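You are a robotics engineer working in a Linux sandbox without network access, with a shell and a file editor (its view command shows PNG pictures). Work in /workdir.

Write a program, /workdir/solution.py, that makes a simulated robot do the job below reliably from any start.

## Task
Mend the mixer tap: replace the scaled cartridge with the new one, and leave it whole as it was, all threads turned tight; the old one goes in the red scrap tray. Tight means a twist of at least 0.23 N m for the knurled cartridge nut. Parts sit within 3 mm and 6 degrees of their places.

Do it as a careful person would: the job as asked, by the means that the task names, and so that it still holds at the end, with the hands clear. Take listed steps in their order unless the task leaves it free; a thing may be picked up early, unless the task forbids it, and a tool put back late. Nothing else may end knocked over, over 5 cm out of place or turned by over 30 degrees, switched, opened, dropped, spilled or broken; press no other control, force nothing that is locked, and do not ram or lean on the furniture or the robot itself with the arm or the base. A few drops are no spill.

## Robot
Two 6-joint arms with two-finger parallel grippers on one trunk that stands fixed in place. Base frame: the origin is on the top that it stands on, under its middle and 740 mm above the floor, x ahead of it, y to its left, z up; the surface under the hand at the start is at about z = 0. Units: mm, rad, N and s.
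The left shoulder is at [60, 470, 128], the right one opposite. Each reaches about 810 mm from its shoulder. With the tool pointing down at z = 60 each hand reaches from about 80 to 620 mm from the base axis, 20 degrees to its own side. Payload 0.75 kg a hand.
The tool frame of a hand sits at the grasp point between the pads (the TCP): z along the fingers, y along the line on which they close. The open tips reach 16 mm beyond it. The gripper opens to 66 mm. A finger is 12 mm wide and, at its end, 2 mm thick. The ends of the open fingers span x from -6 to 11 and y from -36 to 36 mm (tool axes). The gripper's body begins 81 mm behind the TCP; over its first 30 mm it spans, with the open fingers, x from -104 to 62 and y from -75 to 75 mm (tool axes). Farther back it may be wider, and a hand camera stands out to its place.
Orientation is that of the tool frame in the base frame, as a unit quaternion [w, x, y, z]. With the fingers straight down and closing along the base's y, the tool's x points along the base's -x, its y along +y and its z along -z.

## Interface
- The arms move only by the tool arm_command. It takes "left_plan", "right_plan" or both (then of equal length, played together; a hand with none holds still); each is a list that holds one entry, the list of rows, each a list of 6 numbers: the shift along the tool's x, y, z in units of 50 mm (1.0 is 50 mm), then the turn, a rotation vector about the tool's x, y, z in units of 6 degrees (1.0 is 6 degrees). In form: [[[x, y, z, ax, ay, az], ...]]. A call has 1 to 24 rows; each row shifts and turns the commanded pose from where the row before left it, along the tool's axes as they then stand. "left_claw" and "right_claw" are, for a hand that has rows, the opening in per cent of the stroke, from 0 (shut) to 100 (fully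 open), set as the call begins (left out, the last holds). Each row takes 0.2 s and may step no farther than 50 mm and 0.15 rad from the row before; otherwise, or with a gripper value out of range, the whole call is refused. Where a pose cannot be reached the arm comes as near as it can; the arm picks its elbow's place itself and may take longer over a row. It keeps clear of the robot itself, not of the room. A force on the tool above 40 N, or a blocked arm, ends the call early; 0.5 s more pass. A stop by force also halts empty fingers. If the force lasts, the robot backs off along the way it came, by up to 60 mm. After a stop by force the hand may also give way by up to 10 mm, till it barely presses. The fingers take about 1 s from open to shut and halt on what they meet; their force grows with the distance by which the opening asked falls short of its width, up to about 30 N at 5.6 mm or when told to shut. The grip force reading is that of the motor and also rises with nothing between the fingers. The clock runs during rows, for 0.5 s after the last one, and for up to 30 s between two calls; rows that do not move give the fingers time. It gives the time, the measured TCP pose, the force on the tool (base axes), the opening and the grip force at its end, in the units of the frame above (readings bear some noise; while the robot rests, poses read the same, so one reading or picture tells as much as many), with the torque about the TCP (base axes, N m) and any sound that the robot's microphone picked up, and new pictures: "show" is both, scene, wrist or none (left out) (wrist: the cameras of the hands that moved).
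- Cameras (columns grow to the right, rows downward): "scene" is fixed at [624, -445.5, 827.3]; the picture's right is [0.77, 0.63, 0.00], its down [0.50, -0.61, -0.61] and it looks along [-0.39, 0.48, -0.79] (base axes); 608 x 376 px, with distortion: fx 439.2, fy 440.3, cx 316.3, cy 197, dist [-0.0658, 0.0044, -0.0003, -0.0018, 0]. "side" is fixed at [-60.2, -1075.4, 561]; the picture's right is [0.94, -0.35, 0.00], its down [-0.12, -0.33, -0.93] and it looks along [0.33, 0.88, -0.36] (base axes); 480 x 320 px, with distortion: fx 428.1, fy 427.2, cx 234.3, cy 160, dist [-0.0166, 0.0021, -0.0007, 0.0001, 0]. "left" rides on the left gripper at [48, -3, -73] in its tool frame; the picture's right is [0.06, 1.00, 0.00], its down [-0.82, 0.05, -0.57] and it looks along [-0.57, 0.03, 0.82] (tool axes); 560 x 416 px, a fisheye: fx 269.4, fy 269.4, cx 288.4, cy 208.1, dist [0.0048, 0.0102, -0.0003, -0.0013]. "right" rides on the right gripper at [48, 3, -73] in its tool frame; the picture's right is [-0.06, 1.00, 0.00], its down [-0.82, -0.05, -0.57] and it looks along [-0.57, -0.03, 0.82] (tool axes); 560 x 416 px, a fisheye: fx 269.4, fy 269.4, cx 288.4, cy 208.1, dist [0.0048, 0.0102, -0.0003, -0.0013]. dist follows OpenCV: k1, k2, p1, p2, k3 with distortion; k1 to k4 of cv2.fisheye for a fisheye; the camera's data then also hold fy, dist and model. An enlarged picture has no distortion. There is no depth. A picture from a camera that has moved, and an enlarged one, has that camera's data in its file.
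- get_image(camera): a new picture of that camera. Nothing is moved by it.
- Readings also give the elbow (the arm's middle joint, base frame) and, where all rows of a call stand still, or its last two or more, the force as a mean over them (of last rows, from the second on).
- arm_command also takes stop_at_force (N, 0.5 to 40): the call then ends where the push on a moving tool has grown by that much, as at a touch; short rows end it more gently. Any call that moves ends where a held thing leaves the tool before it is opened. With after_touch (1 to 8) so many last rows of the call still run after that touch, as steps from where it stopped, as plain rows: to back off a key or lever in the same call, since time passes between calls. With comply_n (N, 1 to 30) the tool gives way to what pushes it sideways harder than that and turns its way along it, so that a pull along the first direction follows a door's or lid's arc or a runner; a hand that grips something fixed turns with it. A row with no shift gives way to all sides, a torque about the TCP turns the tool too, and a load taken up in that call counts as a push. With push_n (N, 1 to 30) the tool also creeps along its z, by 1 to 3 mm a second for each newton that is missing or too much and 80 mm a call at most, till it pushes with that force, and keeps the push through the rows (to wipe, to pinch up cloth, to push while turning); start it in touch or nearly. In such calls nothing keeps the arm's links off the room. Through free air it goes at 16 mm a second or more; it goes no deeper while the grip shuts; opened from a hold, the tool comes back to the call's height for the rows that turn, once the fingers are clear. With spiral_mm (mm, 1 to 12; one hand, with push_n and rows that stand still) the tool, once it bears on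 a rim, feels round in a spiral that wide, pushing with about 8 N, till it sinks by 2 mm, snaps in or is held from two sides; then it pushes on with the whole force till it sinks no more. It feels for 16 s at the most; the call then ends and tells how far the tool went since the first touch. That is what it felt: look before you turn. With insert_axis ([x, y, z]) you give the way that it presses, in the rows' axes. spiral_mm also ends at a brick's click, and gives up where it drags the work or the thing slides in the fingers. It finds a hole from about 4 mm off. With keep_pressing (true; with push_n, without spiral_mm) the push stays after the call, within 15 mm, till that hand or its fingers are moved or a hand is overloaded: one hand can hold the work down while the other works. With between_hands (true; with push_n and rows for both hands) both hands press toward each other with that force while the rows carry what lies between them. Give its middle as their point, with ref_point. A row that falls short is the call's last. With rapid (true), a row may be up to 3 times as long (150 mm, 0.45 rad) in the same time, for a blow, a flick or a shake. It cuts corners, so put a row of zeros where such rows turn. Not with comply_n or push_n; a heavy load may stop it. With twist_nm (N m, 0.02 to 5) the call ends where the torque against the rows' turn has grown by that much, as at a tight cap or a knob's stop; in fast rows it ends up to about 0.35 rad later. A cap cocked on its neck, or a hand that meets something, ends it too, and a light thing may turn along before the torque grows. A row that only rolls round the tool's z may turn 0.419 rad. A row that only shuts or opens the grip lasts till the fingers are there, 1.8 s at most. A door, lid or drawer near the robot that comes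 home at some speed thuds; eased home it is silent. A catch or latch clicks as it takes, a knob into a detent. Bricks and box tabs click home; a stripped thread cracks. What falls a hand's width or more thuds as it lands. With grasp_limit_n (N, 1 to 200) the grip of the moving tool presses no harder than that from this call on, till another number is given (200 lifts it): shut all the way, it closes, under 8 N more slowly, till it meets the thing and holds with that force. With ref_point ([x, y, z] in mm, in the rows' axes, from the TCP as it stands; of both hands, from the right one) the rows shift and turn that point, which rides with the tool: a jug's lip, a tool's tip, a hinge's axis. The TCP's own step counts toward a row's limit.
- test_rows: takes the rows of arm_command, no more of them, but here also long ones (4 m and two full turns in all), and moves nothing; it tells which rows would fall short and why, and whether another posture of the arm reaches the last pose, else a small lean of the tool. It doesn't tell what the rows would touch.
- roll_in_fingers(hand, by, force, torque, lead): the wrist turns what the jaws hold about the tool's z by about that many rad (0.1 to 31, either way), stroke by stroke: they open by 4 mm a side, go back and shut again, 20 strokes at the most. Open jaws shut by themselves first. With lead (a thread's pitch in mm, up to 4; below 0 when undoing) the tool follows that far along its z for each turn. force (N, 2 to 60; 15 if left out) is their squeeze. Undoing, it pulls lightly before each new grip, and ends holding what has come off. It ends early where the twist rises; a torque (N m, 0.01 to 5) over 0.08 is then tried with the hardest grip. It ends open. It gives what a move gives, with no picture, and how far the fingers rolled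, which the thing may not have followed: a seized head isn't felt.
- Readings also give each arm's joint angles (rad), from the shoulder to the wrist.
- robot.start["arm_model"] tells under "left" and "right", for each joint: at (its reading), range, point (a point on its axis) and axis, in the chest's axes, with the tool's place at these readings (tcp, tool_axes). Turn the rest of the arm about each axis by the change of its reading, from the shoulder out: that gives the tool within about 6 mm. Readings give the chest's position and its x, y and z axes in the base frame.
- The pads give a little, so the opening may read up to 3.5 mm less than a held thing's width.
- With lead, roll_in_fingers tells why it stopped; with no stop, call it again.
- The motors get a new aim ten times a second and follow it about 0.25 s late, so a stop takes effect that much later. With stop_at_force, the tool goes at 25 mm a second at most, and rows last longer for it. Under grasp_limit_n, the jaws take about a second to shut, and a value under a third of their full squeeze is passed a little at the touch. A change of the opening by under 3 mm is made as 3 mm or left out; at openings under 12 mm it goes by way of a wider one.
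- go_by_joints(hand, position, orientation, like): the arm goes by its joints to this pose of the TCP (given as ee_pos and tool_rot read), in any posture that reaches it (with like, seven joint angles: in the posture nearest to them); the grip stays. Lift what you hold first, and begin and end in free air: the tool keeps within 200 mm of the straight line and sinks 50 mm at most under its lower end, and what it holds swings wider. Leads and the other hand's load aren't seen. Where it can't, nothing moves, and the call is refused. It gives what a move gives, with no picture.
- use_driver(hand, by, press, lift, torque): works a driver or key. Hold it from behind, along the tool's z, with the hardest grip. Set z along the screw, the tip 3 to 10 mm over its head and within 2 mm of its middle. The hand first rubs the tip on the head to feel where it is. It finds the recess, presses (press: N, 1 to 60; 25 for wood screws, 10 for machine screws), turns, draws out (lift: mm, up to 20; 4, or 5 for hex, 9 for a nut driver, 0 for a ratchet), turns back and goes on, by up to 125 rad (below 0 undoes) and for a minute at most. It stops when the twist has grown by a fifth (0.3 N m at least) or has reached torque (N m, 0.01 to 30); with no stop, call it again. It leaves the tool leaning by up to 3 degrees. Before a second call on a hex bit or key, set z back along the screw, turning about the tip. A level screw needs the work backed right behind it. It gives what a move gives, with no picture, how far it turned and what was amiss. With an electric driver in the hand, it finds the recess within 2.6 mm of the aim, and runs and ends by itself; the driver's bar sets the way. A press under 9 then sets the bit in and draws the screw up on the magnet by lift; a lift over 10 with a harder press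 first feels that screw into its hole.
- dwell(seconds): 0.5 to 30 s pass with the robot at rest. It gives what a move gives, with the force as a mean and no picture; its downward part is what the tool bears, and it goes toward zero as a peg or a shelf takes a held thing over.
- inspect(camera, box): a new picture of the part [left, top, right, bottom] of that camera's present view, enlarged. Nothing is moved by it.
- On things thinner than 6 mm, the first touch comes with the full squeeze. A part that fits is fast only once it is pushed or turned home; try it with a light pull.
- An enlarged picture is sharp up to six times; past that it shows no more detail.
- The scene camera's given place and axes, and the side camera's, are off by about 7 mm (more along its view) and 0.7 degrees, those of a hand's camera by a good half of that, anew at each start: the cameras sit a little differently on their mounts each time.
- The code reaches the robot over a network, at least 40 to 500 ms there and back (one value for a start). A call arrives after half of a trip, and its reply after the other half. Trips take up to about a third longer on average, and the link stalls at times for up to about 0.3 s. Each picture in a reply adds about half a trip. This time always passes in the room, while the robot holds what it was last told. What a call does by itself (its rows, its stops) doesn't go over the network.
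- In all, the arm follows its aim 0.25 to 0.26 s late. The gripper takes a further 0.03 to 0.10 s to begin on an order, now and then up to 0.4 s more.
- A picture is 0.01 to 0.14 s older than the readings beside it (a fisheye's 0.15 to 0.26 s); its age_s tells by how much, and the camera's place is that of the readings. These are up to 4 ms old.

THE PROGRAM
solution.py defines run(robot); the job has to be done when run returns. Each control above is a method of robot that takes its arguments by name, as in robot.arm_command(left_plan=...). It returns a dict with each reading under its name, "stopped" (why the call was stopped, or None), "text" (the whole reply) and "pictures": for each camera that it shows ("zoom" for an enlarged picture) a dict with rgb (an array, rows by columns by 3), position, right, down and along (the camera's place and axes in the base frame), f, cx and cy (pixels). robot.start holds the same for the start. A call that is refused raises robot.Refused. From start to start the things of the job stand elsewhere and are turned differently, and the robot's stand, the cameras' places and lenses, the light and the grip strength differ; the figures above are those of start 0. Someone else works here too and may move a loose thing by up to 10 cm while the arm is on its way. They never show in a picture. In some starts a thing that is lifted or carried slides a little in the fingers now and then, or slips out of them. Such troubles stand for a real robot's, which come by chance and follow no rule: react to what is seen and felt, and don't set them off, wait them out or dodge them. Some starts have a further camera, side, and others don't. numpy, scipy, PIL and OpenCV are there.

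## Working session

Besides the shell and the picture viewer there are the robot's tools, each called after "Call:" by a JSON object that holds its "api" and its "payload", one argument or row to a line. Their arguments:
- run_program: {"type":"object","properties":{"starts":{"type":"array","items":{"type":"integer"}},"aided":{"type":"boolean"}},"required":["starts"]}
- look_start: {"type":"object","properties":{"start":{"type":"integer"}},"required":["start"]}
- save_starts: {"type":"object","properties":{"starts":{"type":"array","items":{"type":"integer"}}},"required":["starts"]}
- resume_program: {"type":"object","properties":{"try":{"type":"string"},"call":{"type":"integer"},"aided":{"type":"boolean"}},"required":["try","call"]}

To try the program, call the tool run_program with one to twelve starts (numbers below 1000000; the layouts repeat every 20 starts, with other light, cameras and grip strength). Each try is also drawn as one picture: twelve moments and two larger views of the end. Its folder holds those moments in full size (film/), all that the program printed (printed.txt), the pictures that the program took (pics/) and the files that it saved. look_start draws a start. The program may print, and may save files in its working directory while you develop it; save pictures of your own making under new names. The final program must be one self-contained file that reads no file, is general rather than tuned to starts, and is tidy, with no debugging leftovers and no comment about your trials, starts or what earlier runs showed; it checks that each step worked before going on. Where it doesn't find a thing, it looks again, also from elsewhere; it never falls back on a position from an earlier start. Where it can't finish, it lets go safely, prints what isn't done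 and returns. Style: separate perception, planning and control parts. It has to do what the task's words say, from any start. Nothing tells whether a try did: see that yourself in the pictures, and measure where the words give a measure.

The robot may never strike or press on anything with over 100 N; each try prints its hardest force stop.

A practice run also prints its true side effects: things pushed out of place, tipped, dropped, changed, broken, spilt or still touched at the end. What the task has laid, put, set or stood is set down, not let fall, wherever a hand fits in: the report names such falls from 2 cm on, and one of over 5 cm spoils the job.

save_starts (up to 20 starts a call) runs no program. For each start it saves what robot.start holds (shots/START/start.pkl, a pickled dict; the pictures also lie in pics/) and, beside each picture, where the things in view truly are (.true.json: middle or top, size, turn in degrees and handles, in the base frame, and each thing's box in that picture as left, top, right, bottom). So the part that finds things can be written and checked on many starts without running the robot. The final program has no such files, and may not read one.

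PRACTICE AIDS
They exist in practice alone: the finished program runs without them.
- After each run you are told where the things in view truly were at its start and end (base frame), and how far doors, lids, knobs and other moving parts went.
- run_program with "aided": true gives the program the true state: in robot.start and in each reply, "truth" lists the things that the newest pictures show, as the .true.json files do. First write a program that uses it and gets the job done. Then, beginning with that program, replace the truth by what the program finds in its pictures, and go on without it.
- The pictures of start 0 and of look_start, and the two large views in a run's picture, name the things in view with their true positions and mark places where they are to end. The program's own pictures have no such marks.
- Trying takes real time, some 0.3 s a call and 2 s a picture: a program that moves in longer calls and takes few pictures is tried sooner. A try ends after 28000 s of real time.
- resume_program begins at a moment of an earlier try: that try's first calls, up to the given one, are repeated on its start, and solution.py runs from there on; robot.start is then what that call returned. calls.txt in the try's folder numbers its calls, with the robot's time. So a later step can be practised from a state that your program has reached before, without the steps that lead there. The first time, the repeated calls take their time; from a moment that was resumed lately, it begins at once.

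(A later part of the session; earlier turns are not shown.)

```bash
cd /workdir/src; cat c_chain.py; sed -n 1,140p b_scene.py
```

```text
# ----------------------------------------------------------------------------------------------------------------------
# Planning
# ----------------------------------------------------------------------------------------------------------------------

class Chain:
    """The kinematics of one arm. offsets and rest stand for what the arm's readings are known to be off by.

    spin is 1 if the last joint's angle grows counterclockwise, as seen from behind the tool, and -1 otherwise.
    """

    MARGIN = np.array([0.1, 0.1, 0.35, 0.1, 0.1, 0.1])

    def __init__(self, start, side, base):
        model = start["arm_model"][side]
        self.moving = [i for i, axis in enumerate(model["axis"]) if np.linalg.norm(axis) > 0.5]
        chest = base @ frame(np.transpose(start["chest axes"]), start["chest position"])
        self.zero = np.array(model["at"])[self.moving]
        self.low, self.high = np.array(model["range"])[self.moving].T + [self.MARGIN, -self.MARGIN]
        self.low[1] = -0.2  # an upper arm that leans farther back could meet the room
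        self.points = carry(chest, model["point"])[self.moving]
        self.axes = unit(model["axis"])[self.moving] @ chest[:3, :3].T
        self.tool = chest @ frame(Rotation.from_matrix(np.transpose(model["tool_axes"])).as_matrix(), model["tcp"])
        self.spin = -np.sign(self.axes[5] @ self.tool[:3, 2])
        self.base, self.offsets, self.rest = base, np.zeros(6), np.zeros(6)

    def mast_room(self, points):
        """How far these points stay from the robot's mast, which stands between the arms and leans back."""
        x, y, z = carry(inverse(self.base), points).T
        return np.hypot(x + 0.3 * z, y).min() - 45

    def forward(self, joints):
        """The tool's pose and its Jacobian."""
        rotation, shift, axes, points = np.eye(3), np.zeros(3), [], []
        for axis, point, angle in zip(self.axes, self.points, joints + self.offsets - self.zero):
            axes.append(rotation @ axis)
            points.append(rotation @ point + shift)
            rotation = rotation @ turn(axis * angle)
            shift = points[-1] - rotation @ point
        pose = nudged(frame(rotation, shift) @ self.tool, self.rest)
        return pose, np.vstack([np.cross(axes, pose[:3, 3] - points).T, np.transpose(axes)])

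    def solve(self, goal, joints=None):
        """The joint angles that come closest to the goal, and by how much they miss it."""
        scale, joints = np.repeat([1.0, 200.0], 3), (self.zero if joints is None else joints).copy()
        pose = self.forward(joints)[0]
        bearings = [np.arctan2(*(end[:2, 3] - self.points[0, :2])[::-1]) for end in (goal, pose)]
        swing = wrapped(bearings[0] - bearings[1])
        joints[0] += swing * np.sign(self.axes[0, 2])
        joints[5] = wrapped(joints[5] + self.spin * (yaw_of(goal @ inverse(pose)) - swing))
        for _ in range(20):
            pose, jacobian = self.forward(joints)
            miss, jacobian = gap(goal, pose) * scale, jacobian * scale[:, None]
            for _ in range(2):
                step = np.linalg.solve(jacobian.T @ jacobian + 25 * np.eye(6), jacobian.T @ miss)
                jacobian = jacobian * np.where(step < 0, joints > self.low, joints < self.high)
            joints, last = np.clip(joints + step / max(1, np.abs(step).max() / 0.4), self.low, self.high), joints
            if np.abs(joints - last).max() < 2e-4:
                break
        return joints, np.linalg.norm(miss)

    def strain(self, poses):
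        """A cost for taking these poses one after the other: a stretched arm is less exact."""
        joints, cost = None, 0.0
        for pose in poses:
            joints, miss = self.solve(pose, joints)
            cost += 20 * miss + 30 * max(0, 0.85 - joints[2]) + 40 * max(0, abs(joints[5]) - 2.6) + 0.2 * abs(joints[5])
        return cost


# The tool's pose in a part's frame, and the part's width between the pads.
Grip = namedtuple("Grip", "pose width")

PADS = np.array([3.0, 0.0, 9.0])
LEANS, ALL_LEANS = np.radians([0, 7, 14, 21, 28]), np.radians(np.arange(-177, 180, 6))
HOVER, ROOM = 55.0, 15.0
GRIPPER = np.concatenate([grid(np.linspace(-104, 62, 9), np.linspace(-75, 75, 8), [-81, -111]),
                          grid(steps(22, 22) + 50, steps(22, 22), -62),
                          grid(steps(45, 45), steps(45, 45), [-140, -180, -220])])[:, :3]
JAW = np.concatenate([grid(np.linspace(x0, x1, 3), np.linspace(y0, y1, 3), z)[:, :3] for x0, x1, y0, y1, z in
                      [*np.linspace((-2, 10, 0, 3, 16), (-20, 19, 5, 25, -34), 5),
                       (-24, 24, 6, 38, -45), (-27, 29, 7, 50, -55)]])


def hand_points(opening):
    """Points on the outside of a hand, in its tool frame."""
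    jaw = JAW + [0, opening / 2, 0]
    return np.concatenate([GRIPPER, jaw, jaw * [1, -1, 1]])


def opening_for(width):
    return min(66.0, width + 25)


def grip_on(hold, heading, lean, pads=PADS):
    return Grip(hold.pose @ pointing_down((0, 0, 0), heading, lean) @ frame(position=-pads), hold.width)


def grips_on(scene, part, pose):
    """The grips worth trying on the part at this pose."""
    from_above = part.pull if part.parent is scene.tap else part.holds[0]
    holds, leans = ([from_above], LEANS) if pose[2, 2] > 0.7 else (part.holds, ALL_LEANS)
    return [grip_on(hold, heading, lean) for hold in holds for lean in leans
            for heading in (hold.headings if abs(pose[2, 2]) > 0.7 else ENDWISE)]


def resting(part):
    """The part's pose for gripping: without a slight tilt, likely a fault of measuring, or a roll as it lies."""
    pose = part.placed
    if abs(pose[2, 2]) < 0.7 and part.sides > 1:
        return pose @ upright((0, 0, 0), np.arctan2(-pose[2, 1], -pose[2, 0]))
    return upright(pose[:3, 3], yaw_of(pose)) if tilt_of(pose) < 0.12 else pose


def lift_from(part, holder, scene):
    """How far the part is raised from the holder, and how far over it a hand begins its approach."""
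    return max(40.0, part.clear + 12 - part.seat) if holder is scene.tap else HOVER


def clearance(points, things):
    return min((thing.shape.distance(carry(inverse(thing.placed), points)).min() for thing in things), default=np.inf)


def stance_cost(scene, hand, part, holder, pose, grip):
    """A cost for having the hand at this grip with the part at the pose."""
    tool = pose @ grip.pose
    body = carry(tool, GRIPPER)
    if tool[2, 2] > 0 or body[:, 2].min() < BOARD_TOP + 6:
        return np.inf
    others = [thing for thing in scene.things
              if thing is not part and not (holder is scene.tap and scene.tap in (thing, thing.parent))]
    points, lift = carry(tool, hand_points(opening_for(grip.width))), lift_from(part, holder, scene)
    if clearance(points + lift * UP, others) < 6:
        return np.inf
    room = min(clearance(points + rise * UP, others) for rise in (0, lift / 3, 2 * lift / 3))
    room = min(room, hand.chain.mast_room(points))
    crowding = 3 * max(0.0, ROOM - room) + 20 * max(0.0, 3 - room)
    floor = scene.floor(pose[:3, 3] * [1, 1, 0])
    lowness = max(0.0, BOARD_TOP + 20 - body[:, 2].min()) + 20 * max(0.0, floor - 1 - points[:, 2].min())
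    astride_edge = 50 * (len({scene.floor(tip) for tip in points[points[:, 2] < BOARD_TOP + 4]}) > 1)
    toward_leaflet = sum(max(0.0, (some[:, 0] - 130 - 0.4 * some[:, 2]).max()) for some in (body, points))
    return crowding + lowness + astride_edge + toward_leaflet + hand.chain.strain([raised(tool, lift), tool])


def plan_place(scene, hand, part, grip, places):
    """The cheapest of the places, each a holder and a pose in its frame, for this grip; with its cost."""
    costs = [stance_cost(scene, hand, part, holder, holder.placed @ pose, grip) for holder, pose in places]
    return min(zip(costs, places), key=lambda option: option[0], default=(np.inf, None))


def plan_grip(scene, hands, part, pose, places, limit=200.0):
    """The hand and the grip with which the part is best taken from the pose to one of the places, if there is one."""
    options = []
    for hand, grip in itertools.product(hands, grips_on(scene, part, pose)):
        tool = pose @ grip.pose
        cost = 12 * (np.pi - tilt_of(tool)) + hand.parked + stance_cost(scene, hand, part, part.parent, pose, grip)
        for failed in part.failed_grips:
            cost += 40 * max(0, 1 - np.linalg.norm(gap(tool, failed) / np.repeat([30, 0.6], 3)))
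        options.append((cost, hand, grip))
    best = (limit, None)
    for cost, hand, grip in sorted(options, key=lambda option: option[0]):
        if cost < best[0]:
            best = min(best, (cost + plan_place(scene, hand, part, grip, places)[0], (hand, grip)), key=lambda b: b[0])
    return best[1]


def plan_spots(scene, hands, part, stances, room=65):
    """Free places on the board for the part in these stances, one for each hand that has a good one in easy reach."""
    others, options = [thing for thing in scene.things if thing is not part], []
    spots = grid(steps(100, 20), steps(300, 20), BOARD_TOP)[:, :3]
    from_tap = np.linalg.norm(spots[:, :2] - scene.tap.pose[:2, 3], axis=1)
    costs = 0.02 * np.abs(spots[:, 1]) + (90 + room - from_tap).clip(0)
    for i, spot in enumerate(spots):
        points = part.footprint + spot
        beyond = np.maximum(np.abs(points[:, 0] + 15) - 110, np.abs(points[:, 1]) - 305).max()
        costs[i] += 2 * max(0, beyond) + 0.02 * max(0, room - clearance(points + 17 * UP, others)) ** 2
    for hand in hands:
        reach = np.linalg.norm(spots[:, :2] - hand.chain.points[0, :2], axis=1)
        total = costs + 0.3 * (np.abs(reach - 370) - 110).clip(0)
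        options.append((total.min(), spots[total.argmin()]))
    best = min(cost for cost, _ in options)
    return [(scene.board, upright(spot) @ stance) for cost, spot in options if cost < best + 20 for stance in stances]


def turned(stances, yaws=AROUND):
    return [upright((0, 0, 0), yaw) @ stance for stance in stances for yaw in yaws]


def plan_stand_up(scene, hands, part, limit):
    """The places to take a fallen part to next: upright if the cost limit allows, else in a stance on the way there."""
    def spots(stances):
        return [place for hand in hands for place in plan_spots(scene, [hand], part, turned(stances), 110)]

    def feasible(pose, places, limit):
        return plan_grip(scene, hands, part, pose, places, limit) is not None

    places, pose = spots(part.righted), resting(part)
    if feasible(pose, places, limit):
        return places
    inverted = pose[2, 2] < -0.7
    stances = part.inverted if inverted and part is scene.lever else part.lying
    easy = [(holder, between) for holder, between in spots(stances) if feasible(between, places, limit - 25)]
    if not inverted or part is scene.lever:
        return easy
    places = [(holder, lying @ upright((0, 0, 0), roll)) for holder, lying in easy for roll in AROUND[:6]]
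    if feasible(pose, places, limit):
        return places
    return [(holder, between) for holder, between in spots(part.inverted)
            if not easy or min(np.hypot(*gap(between, lying)[:2]) for _, lying in easy) < part.height]


def plan_view(hand, point, height=200):
    """A pose within easy reach from which the hand's camera has a free view of the point on the table."""
    shoulder = hand.chain.points[0, :2]
    way = point[:2] - shoulder
    reach = np.clip(np.linalg.norm(way), 330, 720 - height)
    lean = np.arctan2(np.linalg.norm(way) - reach, height).clip(-0.4, 0.6)
    return pointing_down([*(shoulder + reach * unit(way)), height], np.arctan2(way[1], way[0]), lean)


def plan_path(scene, hand, goal):
    """Joint angles, a short step apart, that take the hand to the goal over the things in its way."""
    start, (end, miss) = hand.joints, hand.chain.solve(goal)
    if miss > 8:
        raise Trouble(f"the {hand.name} cannot reach its goal")
    points, others = hand.outline(), [thing for thing in scene.things if thing is not hand.load]

    def room(path):
        swept = np.concatenate([carry(hand.chain.forward(joints)[0], points) for joints in path])
        return min(clearance(swept, others), swept[:, 2].min() - BOARD_TOP)

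    least, options = min(4, room([start]) - 1), []
    needed = max(least, min(ROOM, room([start]) - 1, room([end]) - 1))
    for height in (0, max(hand.pose[2, 3], goal[2, 3]), 160, 190, 215, 240):
        lifted = [hand.chain.solve(raised(pose, max(0, height - pose[2, 3])), joints)[0]
                  for pose, joints in ((hand.pose, start), (goal, end))]
        corners, path = [start, *lifted, end], []
        for a, b in zip(corners, corners[1:]):
            length = np.abs(b - a) @ [450, 450, 350, 180, 180, 0]
            count = int(np.ceil(max(length / 25, np.abs(b - a).sum() / 0.11) - 0.05))
            path += list(np.linspace(a, b, count + 1)[1:])
        options.append((room(path + [end]), path))
        if options[-1][0] >= needed:
            return path
    best, path = max(options, key=lambda option: option[0])
    if best < least:
        raise Trouble(f"the {hand.name} has no free way to its goal")
    return path


ROUND, FOUND = 360, 0.5
AROUND, SQUARE, ENDWISE = (np.arange(count) * 2 * np.pi / count for count in (12, 4, 2))

# A place where the pads may hold a part: its pose in the part's frame, the width there, and the hand's headings.
Hold = namedtuple("Hold", "pose width headings")


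class Part(Thing):
    """A loose part of the tap.

    seat, entry and clear are the heights of its foot where it sits on the tap, where its close fit begins and where it
    is free of the tap; at rest it lies there before it is screwed or pressed home. It may be mounted in any of the
    turns. It is laid once a hand has set it down, as against let it fall. Of its holds only the first serves while it
    stands on its foot, and pull while it sits on the tap; width is that of the last one used. lying and inverted are
    the stances in which it may land, righted those in which to let it go so that it stands.
    """

    def __init__(self, name, shape, seat, entry, clear, sides, turns, holds):
        super().__init__(name, shape, sides=sides)
        self.seat, self.entry, self.clear, self.rest, self.turns = seat, entry, clear, seat, turns
        self.holds, self.pull, self.width, self.laid, self.failed_grips = holds, holds[0], holds[0].width, False, []
        self.radius, self.height = shape.cylinders[0][0], max(solid[-1] for solid in [*shape.cylinders, *shape.boxes])
        points = grid(steps(84, 12), steps(24, 12), 17)[:, :3]
        self.footprint = points[shape.distance(points) < 5] * [1, 1, 0]
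        self.lying = [frame(turn([0, np.pi / 2, 0]), [-self.height / 2, 0, self.radius])]
        self.inverted = [frame(turn([np.pi, 0, 0]), self.height * UP)] if self.height < 2 * self.radius else []
        self.righted = [np.eye(4)]

    @property
    def stances(self):
        return [np.eye(4)] + self.lying + self.inverted

    @property
    def stands(self):
        return tilt_of(self.placed) < 0.7


class Scene:
    """What is known of the things on the board. A thing is found when the share FOUND of its edges is met."""

    def __init__(self):
        self.board, self.tap, self.tray = Thing("board", BOARD), Thing("tap", TAP), Thing("scrap tray", TRAY, sides=2)
        hub = Hold(upright(13.5 * UP), 39, np.r_[steps(0.5, 0.25), steps(0.5, 0.25) + np.pi])
        handle_edges = Hold(upright([-66, 0, 12.5]), 17.5, ENDWISE)
        handle_faces = Hold(frame(turn([np.pi / 2, 0, 0]), [-36, 0, 18.5]), 7.5, ENDWISE)
        stem = Hold(upright(50 * UP), 7, SQUARE)
        self.lever = Part("lever", LEVER, 145, 159, 159, 1, [0], [hub, handle_edges, handle_faces])
        self.cover = Part("cover", COVER, 107, 134, 159, ROUND, [0], [Hold(upright(21 * UP), 47, AROUND)])
        self.nut = Part("nut", NUT, 108, 120, 159, ROUND, AROUND, [Hold(upright(15.5 * UP), 39.4, AROUND)])
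        self.old = Part("old cartridge", OLD_CARTRIDGE, 101, 117, 117, 4, SQUARE, [stem])
        self.new = Part("new cartridge", NEW_CARTRIDGE, 101, 117, 117, 4, SQUARE, [stem])
        self.nut.rest, self.lever.rest = 113, 146
        self.lever.pull = hub._replace(pose=upright(10 * UP))  # the pads need most of the hub to hold against its snap
        self.lever.lying = [self.lever.lying[0] @ upright((0, 0, 0), roll) for roll in (-1.72, 1.72)]
        self.lever.righted = [frame(turn(tilt), 20 * np.sin(np.linalg.norm(tilt)) * UP)
                              for tilt in ([0, 0.96, 0], [0.7, 0, 0], [-0.7, 0, 0])]
        self.things = [self.board, self.tap, self.lever, self.cover, self.nut, self.old]
        for part in self.things[2:]:
            part.parent, part.pose = self.tap, upright(part.seat * UP)

    @property
    def landmarks(self):
        return [self.board, self.tap] + [thing for thing in self.things if thing.parent is self.tap]

    def in_tray(self, point):
        return self.tray in self.things and (np.abs(carry(inverse(self.tray.pose), point)[:2]) < (42, 55)).all()

    def over_tap(self, thing):
        return thing.placed[2, 3] > 60 and np.hypot(*gap(thing.placed, self.tap.pose)[:2]) < 30

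    def sits(self, part):
        """Tells whether the part, as last measured, is in its place on the tap."""
        askew = max(abs(wrapped(yaw_of(part.pose), 2 * np.pi / part.sides)), tilt_of(part.pose))
        off = part.pose[:3, 3] - part.rest * UP
        return part.parent is self.tap and np.hypot(*off[:2]) < 2.5 and off[2] < 2.5 and askew < np.radians(4)

    def floor(self, point):
        """The height of what a thing at this point would rest on."""
        if point[2] > BLOCK_TOP:
            return BLOCK_TOP
        on_board = -150 < point[0] < 130 and abs(point[1]) < 330
        return BOARD_TOP * on_board + TRAY_FLOOR * self.in_tray(point)

    def has_room(self, thing, pose):
        """Tells whether the thing could rest at the pose: not inside the tap, and not in the air beside it."""
        way = self.tap.shape.distance(carry(inverse(self.tap.pose) @ pose, thing.shape.middle[None]))[0]
        return 6 < way and (way < 35 or carry(pose, thing.shape.middle)[2] < BLOCK_TOP)

    def forget(self, thing):
        """Strikes a thing that is no longer where it was from the list of known things."""
        thing.attach(None)
        self.things = [other for other in self.things if other is not thing]

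    def locate(self, camera, views, doubt=3.0):
        """Corrects the pose of the camera's hand, which is off by about doubt mm, by the edges of board and tap."""
        spreads = {camera.parent: np.repeat([doubt, doubt / 200], 3)}
        if views[0].fisheye:
            fit(camera, views[:1], [self.board], self.things, spreads, np.geomspace(0.012 * min(doubt, 5), 0.008, 4))
            spreads[self.tap] = np.array([2, 2, 0, 0, 0, 0.03])
        return fit(camera, views, self.landmarks, self.things, spreads, [0.025, 0.014, 0.008, 0.004])

    def locate_anew(self, camera, view):
        """The same for a hand whose pose is only roughly known."""
        turns = grid(about_x=steps(0.2, 0.02), about_y=steps(0.2, 0.02), about_z=steps(0.15, 0.03))
        search(camera, view, self.board, self.things, camera.parent, turns, 0.022)
        self.locate(camera, [view], 15)
        return self.locate(camera, [view])

    def locate_by_tap(self, camera, view):
        """Shifts the hand till the tap fits, for a view in which the board's edges leave the hand's place in doubt."""
        hand, mm = camera.parent, 1 / np.linalg.norm(self.tap.pose[:3, 3] + 60 * UP - camera.placed[:3, 3])
        search(camera, view, self.tap, self.things, hand, grid(steps(26, 2), steps(26, 2), steps(18, 6)), 1.5 * mm)
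        spreads = {hand: np.repeat([8, 0.04], 3)}
        fit(camera, [view], [self.board, self.tap], self.things, spreads, np.geomspace(0.06, 0.008, 5))
        self.locate(camera, [view])

    def follow_tap(self, camera, view):
        """Looks for a tap that has been shifted, first near by and then farther off."""
        self.locate(camera, [view])
        before, mm = self.tap.pose, 1 / np.linalg.norm(self.tap.pose[:3, 3] + 60 * UP - camera.placed[:3, 3])
        for span, swing in ((20, 0.3), (110, 0.7)):
            turned = [nudged(before, change) for change in grid(about_z=steps(swing, 0.1))]
            self.tap.pose = self.sweep(camera, view, self.tap, turned, span, mm)[0]
            if self.measure(camera, [view], self.tap, [2, 2, 0, 0, 0, 0.05]) >= FOUND + 0.1:
                return
            self.tap.pose = before

    def misfit(self, found):
        """Tells whether too little was met of the board's edges, or of the tap's where many of them are in view."""
        share, count = found[self.tap]
        return found[self.board][0] < 0.8 or share < 0.65 and count > 100 * share

    def take_bearings(self, camera, views):
        """Locates the hand, starting with a wide view; tells whether the pictures bear the result out.

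        Where they do not at once, the hand may be far off or the tap shifted, and what explains them best is taken.
        """
        hand, before = camera.parent, (camera.parent.pose, self.tap.pose)
```

Call:
{"api": "resume_program", "payload": {
  "try": "082_start273",
  "call": 462
}}

```text
start 273: the program ran to its end; ended at 1578 s after 307 calls; force stops 0; side effects: none; picture: runs/083_start273/film.png
truly, at the start (base frame, mm): new cartridge middle [410.0, 56.0, 38.0], turned 136.0 degrees; cartridge cover middle [320.0, 30.0, 124.0], turned -90.0 degrees; mixer lever middle [291.0, 30.0, 156.0], turned -90.0 degrees; mixer scrap top [255.0, -175.0, 13.0], turned -90.0 degrees; basin mixer tap middle [292.0, 30.0, 63.0], turned -90.0 degrees; red scrap tray middle [255.0, -175.0, 20.0], turned -90.0 degrees; grey work board middle [310.0, 30.0, 11.0], turned -90.0 degrees; tap leaflet middle [581.0, 38.0, 133.0], turned -90.0 degrees
truly, at the end (base frame, mm): cartridge cover middle [320.0, 32.0, 124.0], turned -88.0 degrees; mixer lever middle [291.0, 31.0, 156.0], turned -89.0 degrees; scaled cartridge middle [255.0, -177.0, 42.0], turned -120.0 degrees; mixer scrap top [255.0, -175.0, 13.0], turned -90.0 degrees; red scrap tray middle [255.0, -175.0, 20.0], turned -90.0 degrees; basin mixer tap middle [292.0, 31.0, 63.0], turned -90.0 degrees
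53 Trouble: the fingers were held up on their way round the lever
72 Trouble: the fingers were held up on their way round the lever
93 Trouble: the fingers were held up on their way round the lever
114 Trouble: the fingers were held up on their way round the lever
137 Trouble: the fingers were held up on their way round the lever
159 Trouble: the fingers were held up on their way round the lever
303 done
calls 304 pics 57 clock 1578.4 real 2752 cpu 506
```

```bash
cd /workdir; cp final_v12.py solution.py; grep -nE "creep|PRINT|approach|measure lever|set_fingers|pick|travel" runs/083_start273/trace.txt | cut -c1-260 | head -130
```

```text
15:3   travel(left hand,[-14.5  23.6 235. ]) miss [ 0.4 -2.5 -6.3  0.3  0.2 -0.5] q [ 1.04  0.35  1.05 -0.01  1.6   0.01]
18:9   travel(right hand,[-33.3 -67.2 235. ]) miss [-0.3 -1.   1.2  0.4  0.3 -0. ] q [ 1.09  0.25  1.25 -0.    1.35 -0.06]
24:17 travel(left hand,[ -0.   0. 200.],66) miss [ 1.5  2.4  1.8 -0.2  0.2  0.1] q [ 1.05  0.61  0.78 -0.02  1.76  0.  ]
32:24 travel(right hand,[ -60. -100.  200.],66) miss [-0.1  0.4 -2.3 -0.3  0.1  0.1] q [ 1.11  0.31  1.24  0.    1.59 -0.06]
44:30     measure lever 0.04 [ -46.1 -139.4   31. ] y0 t180.0 d[0. 0. 0. 0. 0. 0.]
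46:31     measure lever 0.08 [ -84.2 -158.9    9. ] y-74 t0.0 d[0. 0. 0. 0. 0. 0.]
47:31     measure lever 0.05 [ -54.3 -140.4    9. ] y17 t0.0 d[0. 0. 0. 0. 0. 0.]
48:31     measure lever 0.18 [-111.  -150.2    9. ] y-178 t0.0 d[0. 0. 0. 0. 0. 0.]
49:31     measure lever 0.35 [ -84.3 -135.    29. ] y170 t90.0 d[0. 0. 0. 0. 0. 0.]
50:31     measure lever 0.20 [ -87.4 -135.9   29. ] y176 t90.0 d[0. 0. 0. 0. 0. 0.]
51:31     measure lever 0.29 [ -79.  -134.2   29. ] y164 t90.0 d[0. 0. 0. 0. 0. 0.]
52:31     measure lever 0.26 [ -50.2 -133.8   29. ] y13 t90.0 d[0. 0. 0. 0. 0. 0.]
53:31     measure lever 0.17 [ -43.  -136.6   29. ] y7 t90.0 d[0. 0. 0. 0. 0. 0.]
54:31     measure lever 0.19 [ -42.1 -137.6   29. ] y1 t90.0 d[0. 0. 0. 0. 0. 0.]
55:31     measure lever 0.26 [ -99.  -147.8   31. ] y0 t180.0 d[0. 0. 0. 0. 0. 0.]
56:31     measure lever 0.09 [ -82.2 -140.1   31. ] y0 t180.0 d[0. 0. 0. 0. 0. 0.]
57:31     measure lever 0.10 [ -77.3 -139.3   31. ] y0 t180.0 d[0. 0. 0. 0. 0. 0.]
60:35   travel(left hand,[-60. 150. 200.],66) miss [ 0.8 -0.1  3.2 -0.7  0.3 -0.2] q [ 0.97 -0.01  1.69 -0.02  1.47  0.01]
64:38     measure lever 0.38 [-93.   88.3   9. ] y-52 t0.0 d[0. 0. 0. 0. 0. 0.]
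65:38     measure lever 0.38 [-93.3  86.6   9. ] y-57 t0.0 d[0. 0. 0. 0. 0. 0.]
66:38     measure lever 0.36 [-93.8  87.2   9. ] y-63 t0.0 d[0. 0. 0. 0. 0. 0.]
67:38     measure lever 0.33 [-100.2   81.    29. ] y-53 t90.0 d[0. 0. 0. 0. 0. 0.]
68:38     measure lever 0.40 [-99.5  82.4  29. ] y-47 t90.0 d[0. 0. 0. 0. 0. 0.]
69:38     measure lever 0.39 [-101.1   79.9   29. ] y-58 t90.0 d[0. 0. 0. 0. 0. 0.]
70:38     measure lever 0.23 [-74.9  96.7  29. ] y-45 t90.0 d[0. 0. 0. 0. 0. 0.]
71:38     measure lever 0.36 [-137.4  122.9   29. ] y144 t90.0 d[0. 0. 0. 0. 0. 0.]
72:38     measure lever 0.29 [-74.6  94.2  29. ] y-50 t90.0 d[0. 0. 0. 0. 0. 0.]
73:38     measure lever 0.77 [-93.3  87.5  31. ] y0 t180.0 d[-0.5 -0.8  0.   0.  -0.  -3.1]
74:38     measure lever 0.77 [-93.4  87.5  31. ] y180 t180.0 d[-0.6 -0.7  0.   0.  -0.   2.5]
75:38     measure lever 0.79 [-93.3  87.4  31. ] y0 t180.0 d[ 0.6  0.2  0.   0.   0.  19.7]
78:38     pick(lever)
79:38       approach(left hand,lever,w39 z[ 0.3 -0.   1. ])
80:39         travel(left hand,[-92.9  87.   82. ],64) miss [-0.5  0.1 -1.9 -0.3  0.  -0.1] q [ 1.19  0.08  2.01 -0.16  0.83  0.5 ]
83:42         measure lever 0.67 [-93.9  87.7  31. ] y45 t180.0 d[-0.6  0.3  0.   0.  -0.  -1. ]
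84:44         creep [-93.5  87.3  45. ] True: 1.7/38/1.5 0.2/19/0.2 1.0/1/0.1
86:46         measure lever 0.61 [-93.6  87.6  31. ] y45 t180.0 d[ 0.3 -0.2  0.   0.   0.  -0.4]
87:53         creep [-93.2  87.2  27. ] False: 1.2/19/0.2 1.4/11/0.7 0.3/6/0.7 1.3/1/0.3 1.5/1/0.6[F12] 1.4/1/0.6[F10] 1.4/1/0.6[F14]
88:53 PRINT Trouble: the fingers were held up on their way round the lever
90:54   set_fingers(66) -> 65.7 at [-93.5  85.9  28.3]
91:59   creep [-93.5  85.9  80. ] True: 0.0/-52/0.0 5.4/-46/1.3 3.5/-35/0.4 0.2/-23/0.3 1.2/-11/0.3 0.5/0/0.4
94:59     pick(lever)
95:59       approach(left hand,lever,w39 z[ 0.3 -0.1  1. ])
96:61         travel(left hand,[-98.1  90.2  80.4],64) miss [ 0.8  0.3  4.5 -0.7 -0.1 -0. ] q [ 1.23  0.1   2.01 -0.24  0.86 -2.34]
114:64         measure lever 0.65 [-94.1  87.5  31. ] y63 t180.0 d[-0.5 -0.   0.   0.  -0.   0. ]
115:66         creep [-98.7  90.2  43.4] True: 0.4/34/0.6 0.8/15/0.6 1.2/1/0.4
117:68         measure lever 0.74 [-92.8  88.   31. ] y72 t180.0 d[1.3 0.4 0.  0.  0.  1.2]
118:72         creep [-97.4  90.5  25.4] False: 1.5/18/1.5 1.2/12/0.6 0.7/6/0.5 1.4/3/0.4[F13]
119:72 PRINT Trouble: the fingers were held up on their way round the lever
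121:73   set_fingers(66) -> 65.5 at [-97.7  89.2  28. ]
122:78   creep [-97.7  89.2  80. ] True: 0.0/-52/0.0 2.2/-45/0.1 3.1/-35/0.5 0.9/-23/0.6 1.2/-12/0.3 0.7/-0/0.3
125:78     pick(lever)
126:78       approach(left hand,lever,w39 z[0.4 0.2 0.9])
127:80         travel(left hand,[-93.3  89.3  81.9],64) miss [-0.4 -0.3 -0.2 -0.2 -0.1  0.2] q [ 1.09 -0.02  2.2   0.16  0.51 -0.33]
130:83         measure lever 0.55 [-93.5  88.2  31. ] y90 t180.0 d[-0.6  0.2  0.   0.   0.   0.7]
131:85         creep [-93.9  89.5  44.9] True: 0.6/36/0.9 1.6/16/0.7 0.4/-1/0.3
133:87         measure lever 0.64 [-93.4  88.7  31. ] y90 t180.0 d[ 0.   0.5  0.   0.   0.  -0.6]
134:93         creep [-93.9  90.   26.9] False: 0.5/17/0.5 0.7/11/0.5 1.4/4/0.6 1.8/2/0.7[F10] 1.7/2/0.7[F18] 1.8/2/0.6[F21]
135:93 PRINT Trouble: the fingers were held up on their way round the lever
137:94   set_fingers(66) -> 65.9 at [-95.5  89.6  28.7]
138:99   creep [-95.5  89.6  80. ] True: 0.0/-51/0.0 3.3/-45/0.5 1.9/-34/0.5 1.0/-23/0.4 1.1/-11/0.1 0.7/1/0.2
141:99     pick(lever)
142:99       approach(left hand,lever,w39 z[0.5 0.3 0.8])
143:101         travel(left hand,[-95.7  95.7  78.4],64) miss [ 0.3  0.3 -0.1  0.2  0.1  0.1] q [ 1.09 -0.07  2.3   0.28  0.34  2.69]
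160:104         measure lever 0.78 [-93.7  88.3  31. ] y90 t180.0 d[-0.3 -0.4  0.   0.  -0.  -1. ]
161:107         creep [-95.9  95.4  41.4] True: 1.2/38/1.2 1.7/18/0.8 3.5/0/1.0 1.1/-1/0.6
163:109         measure lever 0.75 [-92.8  88.4  31. ] y90 t180.0 d[0.9 0.2 0.  0.  0.  0.6]
164:114         creep [-95.1  95.5  23.4] False: 1.1/17/1.1 0.5/12/0.7 1.9/7/0.4 0.9/3/0.6[F9] 1.4/3/0.8[F17]
165:114 PRINT Trouble: the fingers were held up on their way round the lever
167:115   set_fingers(66) -> 65.9 at [-95.4  94.6  26.3]
168:121   creep [-95.4  94.6  80. ] True: 0.0/-54/0.0 3.2/-48/1.0 2.2/-38/0.3 0.5/-27/0.7 1.4/-16/0.7 1.1/-4/0.5 0.1/-0/0.3
171:121     pick(lever)
172:121       approach(left hand,lever,w39 z[ 0.5 -0.3  0.8])
173:124         travel(left hand,[-100.    90.4   78.4],64) miss [ 0.   0.7 -1.3  0.1 -0.3 -0. ] q [ 1.42  0.08  2.12 -0.77  0.82 -1.51]
176:127         measure lever 0.77 [-93.5  88.5  31. ] y90 t180.0 d[-0.7  0.   0.   0.   0.   0. ]
177:129         creep [-100.6   90.4   41.4] True: 1.0/39/0.4 0.3/19/1.7 2.0/1/0.4
179:131         measure lever 0.65 [-93.1  87.7  31. ] y72 t180.0 d[ 0.4 -0.8  0.  -0.   0.  -0.5]
180:137         creep [-100.2   89.6   23.4] False: 1.4/19/0.8 0.9/14/0.4 0.6/8/0.3 0.6/3/0.4 0.6/3/0.4[F12] 0.4/3/0.6[F17]
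181:137 PRINT Trouble: the fingers were held up on their way round the lever
183:138   set_fingers(66) -> 65.9 at [-99.8  89.8  26.3]
184:144   creep [-99.8  89.8  80. ] True: 0.0/-54/0.0 2.5/-47/1.1 1.3/-36/1.1 2.7/-26/0.3 0.8/-15/0.3 0.7/-3/0.6 0.6/0/0.5
187:144     pick(lever)
188:144       approach(left hand,lever,w39 z[ 0.6 -0.3  0.8])
189:146         travel(left hand,[-96.3  88.5  81.4],64) miss [ 0.3 -0.3  4.9 -0.7 -0.4 -0.3] q [ 1.46  0.11  2.15 -0.93  0.83  1.78]
192:149         measure lever 0.59 [-92.7  88.   31. ] y56 t180.0 d[ 0.4  0.3  0.  -0.   0.  -0.3]
193:151         creep [-95.9  88.9  44.4] True: 2.0/31/1.4 1.2/12/0.2 0.3/-1/0.2
195:153         measure lever 0.55 [-93.5  87.6  31. ] y56 t180.0 d[-0.9 -0.4  0.   0.   0.  -0. ]
196:159         creep [-96.7  88.5  26.4] False: 0.8/17/0.2 1.0/12/0.4 0.5/6/0.5 0.6/2/0.5[F10] 0.7/2/0.2[F12] 0.8/2/0.3[F15]
197:159 PRINT Trouble: the fingers were held up on their way round the lever
199:160   set_fingers(66) -> 65.9 at [-97.3  88.   27.9]
200:165   creep [-97.3  88.   80. ] True: 0.0/-52/0.0[F10] 4.0/-46/0.8 1.7/-34/0.8 2.2/-24/0.3 1.1/-13/0.4 1.0/-0/0.3
203:165     pick(lever)
204:165       approach(left hand,lever,w39 z[0.3 0.  1. ])
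205:168         travel(left hand,[-97.3  91.3  80.4],64) miss [-3.4  1.5 -3.4  0.2  0.3  0.1] q [ 1.19  0.06  2.02 -0.15  0.81 -2.68]
223:171         measure lever 0.67 [-93.6  88.4  31. ] y45 t180.0 d[-0.1  0.7  0.  -0.   0.   1. ]
224:174         creep [-97.4  91.9  43.4] True: 3.2/42/1.4 1.3/23/1.0 0.9/4/0.6 0.4/-1/0.7
226:176         measure lever 0.81 [-94.   87.4  31. ] y53 t180.0 d[-0.3 -1.   0.   0.   0.  -0.8]
227:179         creep [-97.7  91.   25.4] True: 1.7/15/0.9 1.0/10/1.1 0.2/3/0.7 0.7/1/0.7
228:180       set_fingers(0) -> 39.0 at [-91.1  95.8  26.1]
229:182       creep [-94.   87.4  86. ] True: 8.1/-55/0.0 7.6/-28/0.2 2.5/-1/0.2
230:183     travel(left hand,[-43.3 198.   81.1]) miss [-0.6  4.2 -2.4  0.5 -0.4  0.5] q [ 1.    0.01  2.09 -0.29  1.04 -1.52]
233:186     measure lever 0.53 [-41.6 194.8  83.8] y-110 t177.0 d[-3.1  0.5  3.8  0.1 -1.6 -2.8] inhand [-1.9  0.7 13. ]
234:188     creep [-40. 200.  45.] True: 5.4/39/3.8 1.3/14/0.6 0.6/-1/0.3
235:191     creep [-40.  200.   30.5] True: 0.6/14/0.3 0.9/7/0.3 1.1/2/0.3 0.6/0/0.2
236:192     set_fingers(64) -> 63.8 at [-42.6 198.7  29.7]
237:195     creep [-42.6 198.7  47.7] True: 0.0/-18/0.0 1.1/-6/1.0 1.4/-2/1.4 0.9/-0/1.9
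238:197     creep [-43.4 198.5  84.5] True: 0.0/-37/0.0 4.7/-2/0.2 0.9/3/0.8
240:199     measure lever 0.82 [-38.4 200.5  31. ] y0 t180.0 d[1.6 0.5 0.  0.  0.  3.2]
242:199     pick(lever)
243:199       approach(left hand,lever,w18 z[0.6 0.  0.8])
244:200         set_fingers(42.5) -> 42.9 at [-42.8 197.5  88.5]
245:201         travel(left hand,[-100.3  159.9   78.6],42.5) miss [-1.  -0.9  3.3 -0.3 -0.1 -0.2] q [ 1.42  0.19  2.03 -0.66  1.31 -0.87]
248:204         measure lever 0.75 [-38.8 200.4  31. ] y90 t180.0 d[-0.3 -0.1  0.   0.  -0.   0.2]
249:206         creep [-100.5  159.5   41.6] True: 2.1/33/0.5 1.5/16/1.3 0.6/0/0.7
251:208         measure lever 0.55 [-39. 200.  31.] y0 t180.0 d[-0.2 -0.4  0.   0.   0.   0.2]
252:211         creep [-100.6  159.    23.6] True: 0.7/18/0.8 0.1/13/0.1 0.6/6/0.2 0.6/1/0.2
253:212       set_fingers(0) -> 17.3 at [-100.3  158.    23.9]
254:214       creep [-39. 200.  86.] True: 1.1/-55/0.0 5.1/-26/0.2 0.8/-1/0.3
255:217     travel(left hand,[-71.9 181.5 145.4]) miss [-0.   0.4  0.5  0.1 -0.   0.4] q [ 1.54  0.37  2.06 -1.17  1.82  2.48]
261:220     measure lever 0.48 [-38.1 185.9  76. ] y25 t59.7 d[0. 0. 0. 0. 0. 0.] inhand [53.5 -0.6 52.1]
264:223     measure lever 0.27 [-16.4 203.1  94.6] y28 t31.9 d[0. 0. 0. 0. 0. 0.] inhand [26.7 -0.6 71. ]
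265:223     measure lever 0.26 [-20.9 199.2  88.7] y27 t38.8 d[0. 0. 0. 0. 0. 0.] inhand [34.2 -0.6 67.6]
266:223     measure lever 0.39 [-26.1 195.   83.5] y27 t45.7 d[0. 0. 0. 0. 0. 0.] inhand [41.3 -0.6 63.2]
267:223     measure lever 0.49 [-31.8 190.6  79.2] y26 t52.7 d[0. 0. 0. 0. 0. 0.] inhand [47.7 -0.6 58. ]
268:223     measure lever 0.53 [-37.7 187.6  74.7] y26 t56.7 d[ 0.8  1.2  1.3 -0.3 -3.1 -0. ] inhand [53.7  0.7 52.8]
269:223     measure lever 0.51 [-35.6 188.1  74.4] y24 t63.4 d[-2.7  0.7 10.9  0.1 -3.3 -0. ] inhand [55.1  0.1 55.9]
270:223     measure lever 0.35 [-51.7 177.   72. ] y23 t73.8 d[0. 0. 0. 0. 0. 0.] inhand [62.6 -0.6 38.2]
271:223     measure lever 0.49 [-58.9 172.6  71.7] y22 t80.8 d[0. 0. 0. 0. 0. 0.] inhand [65.8 -0.6 30.6]
272:223     measure lever 0.47 [-66.1 168.3  72.3] y21 t87.9 d[0. 0. 0. 0. 0. 0.] inhand [68.  -0.6 22.6]
273:225     creep [-40.  200.   39.4] True: 12.7/35/10.4 1.1/12/0.7 1.3/-0/0.5
274:228     creep [-40.  200.   24.9] True: 1.3/14/0.5 0.2/9/0.7 0.1/3/0.8 0.4/1/0.8
```

View /workdir/runs/080_start256/film.png

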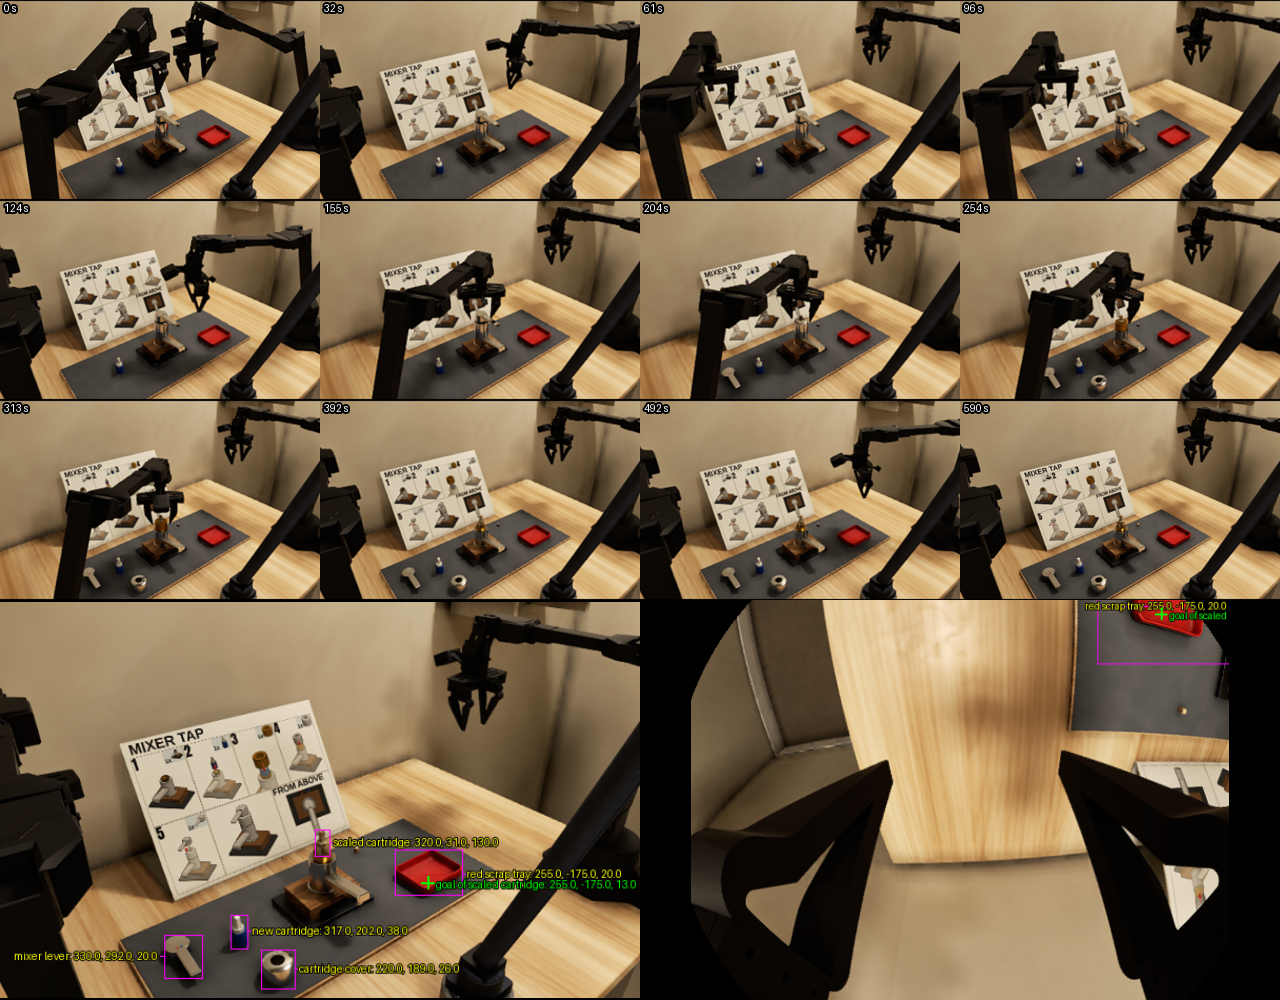

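```bash
cd /workdir; sed -n 140,260p src/b_scene.py; cat runs/080_start256/printed.txt; ls runs/080_start256 runs/080_start256/film; ls runs/080_start256/pics | wc -l; tail -5 runs/080_start256/calls.txt | cut -c1-200
```

```text
        hand, before = camera.parent, (camera.parent.pose, self.tap.pose)

        def after(*remedies):
            hand.pose, self.tap.pose = before
            for remedy in remedies:
                remedy(camera, views[0])
            found = self.locate(camera, views)
            shifts = [np.linalg.norm(gap(thing.pose, pose)[:3]) for thing, pose in zip((hand, self.tap), before)]
            cost = 10 * len(remedies) + 3 * shifts[0] + shifts[1]
            return 2 * found[self.board][1] + found[self.tap][1] - cost, hand.pose, self.tap.pose, found

        tries = [after()]
        if self.misfit(tries[0][-1]):
            tries.append(after(self.locate_anew))
            if any(found[self.tap][1] for *_, found in tries):
                tries += [after(self.locate_anew, self.locate_by_tap), after(self.locate_by_tap),
                          after(self.follow_tap)]
        _, hand.pose, self.tap.pose, found = max(tries, key=lambda entry: entry[0])
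        return found[self.board][1] > 60 and not self.misfit(found)

    def sweep(self, camera, view, thing, poses, span, mm):
        """Shifts each pose by up to span to where the thing's edges stand out most; gives them, the best first."""
        tries, pitch = [], max(2, span / 36)
        for thing.pose in poses:
            shifts = grid(steps(span, pitch), steps(span, pitch))
            tries.append((search(camera, view, thing, self.things, thing, shifts, 0.75 * pitch * mm), thing.pose))
        return [pose for _, pose in sorted(tries, key=lambda entry: -entry[0])]

    def measure(self, camera, views, thing, spread):
        """Fits the thing to the pictures, within about this spread, if it is there; gives the share of edges met."""
        erect = abs(thing.pose[2, 2]) > 0.8
        hand, spread = camera.parent, np.minimum(spread, [np.inf] * 5 + [1.25 / thing.sides if erect else 0.1])
        before, mm = (hand.pose, thing.pose), 1 / np.linalg.norm(thing.placed[:3, 3] - camera.placed[:3, 3])
        shifts = grid(*(steps(2.5 * doubt, 1) for doubt in spread[:3]))
        search(camera, views[-1], thing, self.things, thing, shifts, 0.8 * mm, 140)
        if spread[5] > 0.2:
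            fit(camera, views, [thing], self.things, {thing: spread * [1, 1, 1, 1, 1, 0]}, np.array([2, 1]) * mm)
        search(camera, views[-1], thing, self.things, thing, grid(about_z=steps(2.5 * spread[5], 0.02)), 0.6 * mm, 400)
        if not erect and thing.sides == 4 and thing.parent is None:
            rolls = np.outer(steps(np.pi / 4, 0.1), np.r_[0, 0, 0, thing.pose[:3, 2]])
            search(camera, views[-1], thing, self.things, thing, rolls, 0.6 * mm, 400)
        targets = list(dict.fromkeys([thing] + self.landmarks))
        spreads = {hand: np.repeat([1, 0.004], 3), thing: spread}
        share, count = fit(camera, views, targets, self.things, spreads, np.array([2.5, 1.5, 1, 0.6, 0.5]) * mm)[thing]
        share *= min(1, count / 40)
        if share < FOUND:
            hand.pose, thing.pose = before
        return share

    def best_of(self, camera, views, thing, poses, spread, least=FOUND):
        """Measures the thing starting from each of the poses and keeps the best result; tells whether it was found."""
        hand, tries = camera.parent, [(least, camera.parent.pose, thing.pose)]
        for thing.pose in poses:
            hand.pose = tries[0][1]
            tries.append((self.measure(camera, views, thing, spread), hand.pose, thing.pose))
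        share, hand.pose, thing.pose = max(tries, key=lambda entry: entry[0])
        return share > least

    def likely_places(self, camera, view, thing):
        """The places on and round the board where the picture shows something like the thing, the likeliest first."""
        xs, ys = steps(240, 3), steps(420, 3)
        points = grid(xs, ys, 25)[:, :3]
        pixels, eye = view.project(carry(inverse(camera.placed), points)), camera.placed[:3, 3]
        free = view.shows(pixels) & (np.linalg.norm(points - eye, axis=1) < 480)
        for other in self.things:
            inward = inverse(other.placed)
            free &= ~other.shape.hides(carry(inward, points), carry(inward, eye), 5)
        ground = eye + (points - eye) * (eye[2] - BOARD_TOP) / (eye[2] - 25)
        beyond = np.maximum(np.abs(ground[:, 0] + 10) - 140, np.abs(ground[:, 1]) - 330)
        regions = [(beyond < -8, 1.0), ((beyond > 8) & (ground[:, 0] < 140), 0.3)]
        if self.tray in self.things:
            off_tray = (np.abs(carry(inverse(self.tray.pose), points)[:, :2]) - (42, 55)).max(1)
            regions = [(region & (off_tray > 12), weight) for region, weight in regions] + [(off_tray < -4, 0.5)]
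        colours, oddness = view.sample(pixels).reshape(len(xs), len(ys), 3), 0
        for region, weight in regions:
            mask = np.float32(region & free).reshape(len(xs), len(ys), 1)
            usual = cv2.blur(colours * mask, (45, 45)) / (cv2.blur(mask, (45, 45))[..., None] + 1e-6)
            oddness = oddness + weight * mask[..., 0] * thing.shape.tint(colours, usual).clip(0)
        aside = np.linalg.norm(carry(inverse(camera.parent.pose), points)[:, :2], axis=1)
        oddness, places = cv2.GaussianBlur(oddness, (0, 0), 3).ravel() / (1 + (aside / 150) ** 2), []
        while len(places) < 3 and oddness.max() > 1.5:
            places.append(points[oddness.argmax()])
            oddness[np.linalg.norm(points - places[-1], axis=1) < 50] = 0
        ledge = carry(self.tap.pose, [0, np.copysign(42, eye[1] - self.tap.pose[1, 3]), BLOCK_TOP + 16])
        return places + [ledge] * bool(thing.pose[2, 3] > BLOCK_TOP - 5 and np.linalg.norm(ledge - eye) < 300)

    def recognise(self, camera, view, thing, place):
        """Tells whether the thing is near the place, and if so takes note of how it stands or lies."""
        before, distance = thing.pose, np.linalg.norm(place - camera.placed[:3, 3])
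        mm, foot, poses = 1 / distance, np.r_[place[:2], self.floor(place)], []
        for other in self.things:
            known = [rectangle(*box[:4], height) for box in other.shape.boxes[:2] for height in box[4:]]
            for edge in known * (other is self.tap) + [edge for edge, _ in visible_edges(other, camera, self.things)]:
                view.cover(carry(inverse(camera.placed) @ other.placed, edge), 5 * mm)
        self.things = self.things + [thing]
        for stance in thing.stances if isinstance(thing, Part) else [np.eye(4)]:
            stance = nudged(stance, np.r_[-carry(stance, thing.shape.middle)[:2], 0, 0, 0, 0])
            yaws = steps(np.pi / (thing.sides if abs(stance[2, 2]) > 0.8 else 1), 0.1)
            poses += self.sweep(camera, view, thing, [upright(foot, yaw) @ stance for yaw in yaws], 44, mm)[:3]
        poses = [pose for pose in poses if self.has_room(thing, pose)]
        afar = isinstance(thing, Part) and distance > 320  # a part that looks small matches stray edges more easily
        if self.best_of(camera, [view], thing, poses, [2, 2, 0, 0, 0, 2], FOUND + (0.3 if afar else 0.1)):
            return True
        self.forget(thing)
        thing.pose = before
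        return False

    def recognise_on_tap(self, camera, views, part):
        """Tells whether the part is on the tap: about in its place, or perched askew on the cartridge."""
        seated = grid(about_x=steps(0.2, 0.2), about_y=steps(0.2, 0.2))
        perched = grid(z=part.entry + 12 - part.pose[2, 3], about_x=steps(0.75, 0.15), about_y=steps(0.75, 0.15))
        poses = nudged(part.pose, np.r_[seated, perched[np.linalg.norm(perched[:, 3:], axis=1) < 0.8]])
        if not self.best_of(camera, views, part, poses, [2, 2, 6, 0.08, 0.08, 0.2], FOUND + 0.15):
            return False
        lowest = part.pose[2, 3] - part.radius * np.sin(tilt_of(part.pose))
        return lowest > part.seat - 3 and np.hypot(*part.pose[:2, 3]) < 4 + (lowest - part.seat) / 3
Trouble: the nut slipped out of the fingers
Trouble: the nut is not where its thread would have it
Trouble: the nut is not where its thread would have it
Trouble: the nut is not where its thread would have it
Trouble: the nut is not where its thread would have it
Trouble: the nut is not where its thread would have it
Trouble: the nut is not where its thread would have it
Trouble: the nut is not where its thread would have it
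Giving up: too many tries. Not done: taking the nut off, scrapping the old cartridge, fitting the new cartridge, putting the nut on, tightening the nut, putting the cover on, putting the lever on, pressing the lever home
runs/080_start256:
calls.txt
film
film.png
pics
printed.txt
solution.py

runs/080_start256/film:
00_0s.png
01_32s.png
02_61s.png
03_96s.png
04_124s.png
05_155s.png
06_204s.png
07_254s.png
08_313s.png
09_392s.png
10_492s.png
11_590s.png
212
348 579.6 s get_image
349 579.7 s inspect
350 581.1 s arm_command
351 586.5 s arm_command
352 589.5 s arm_command
```

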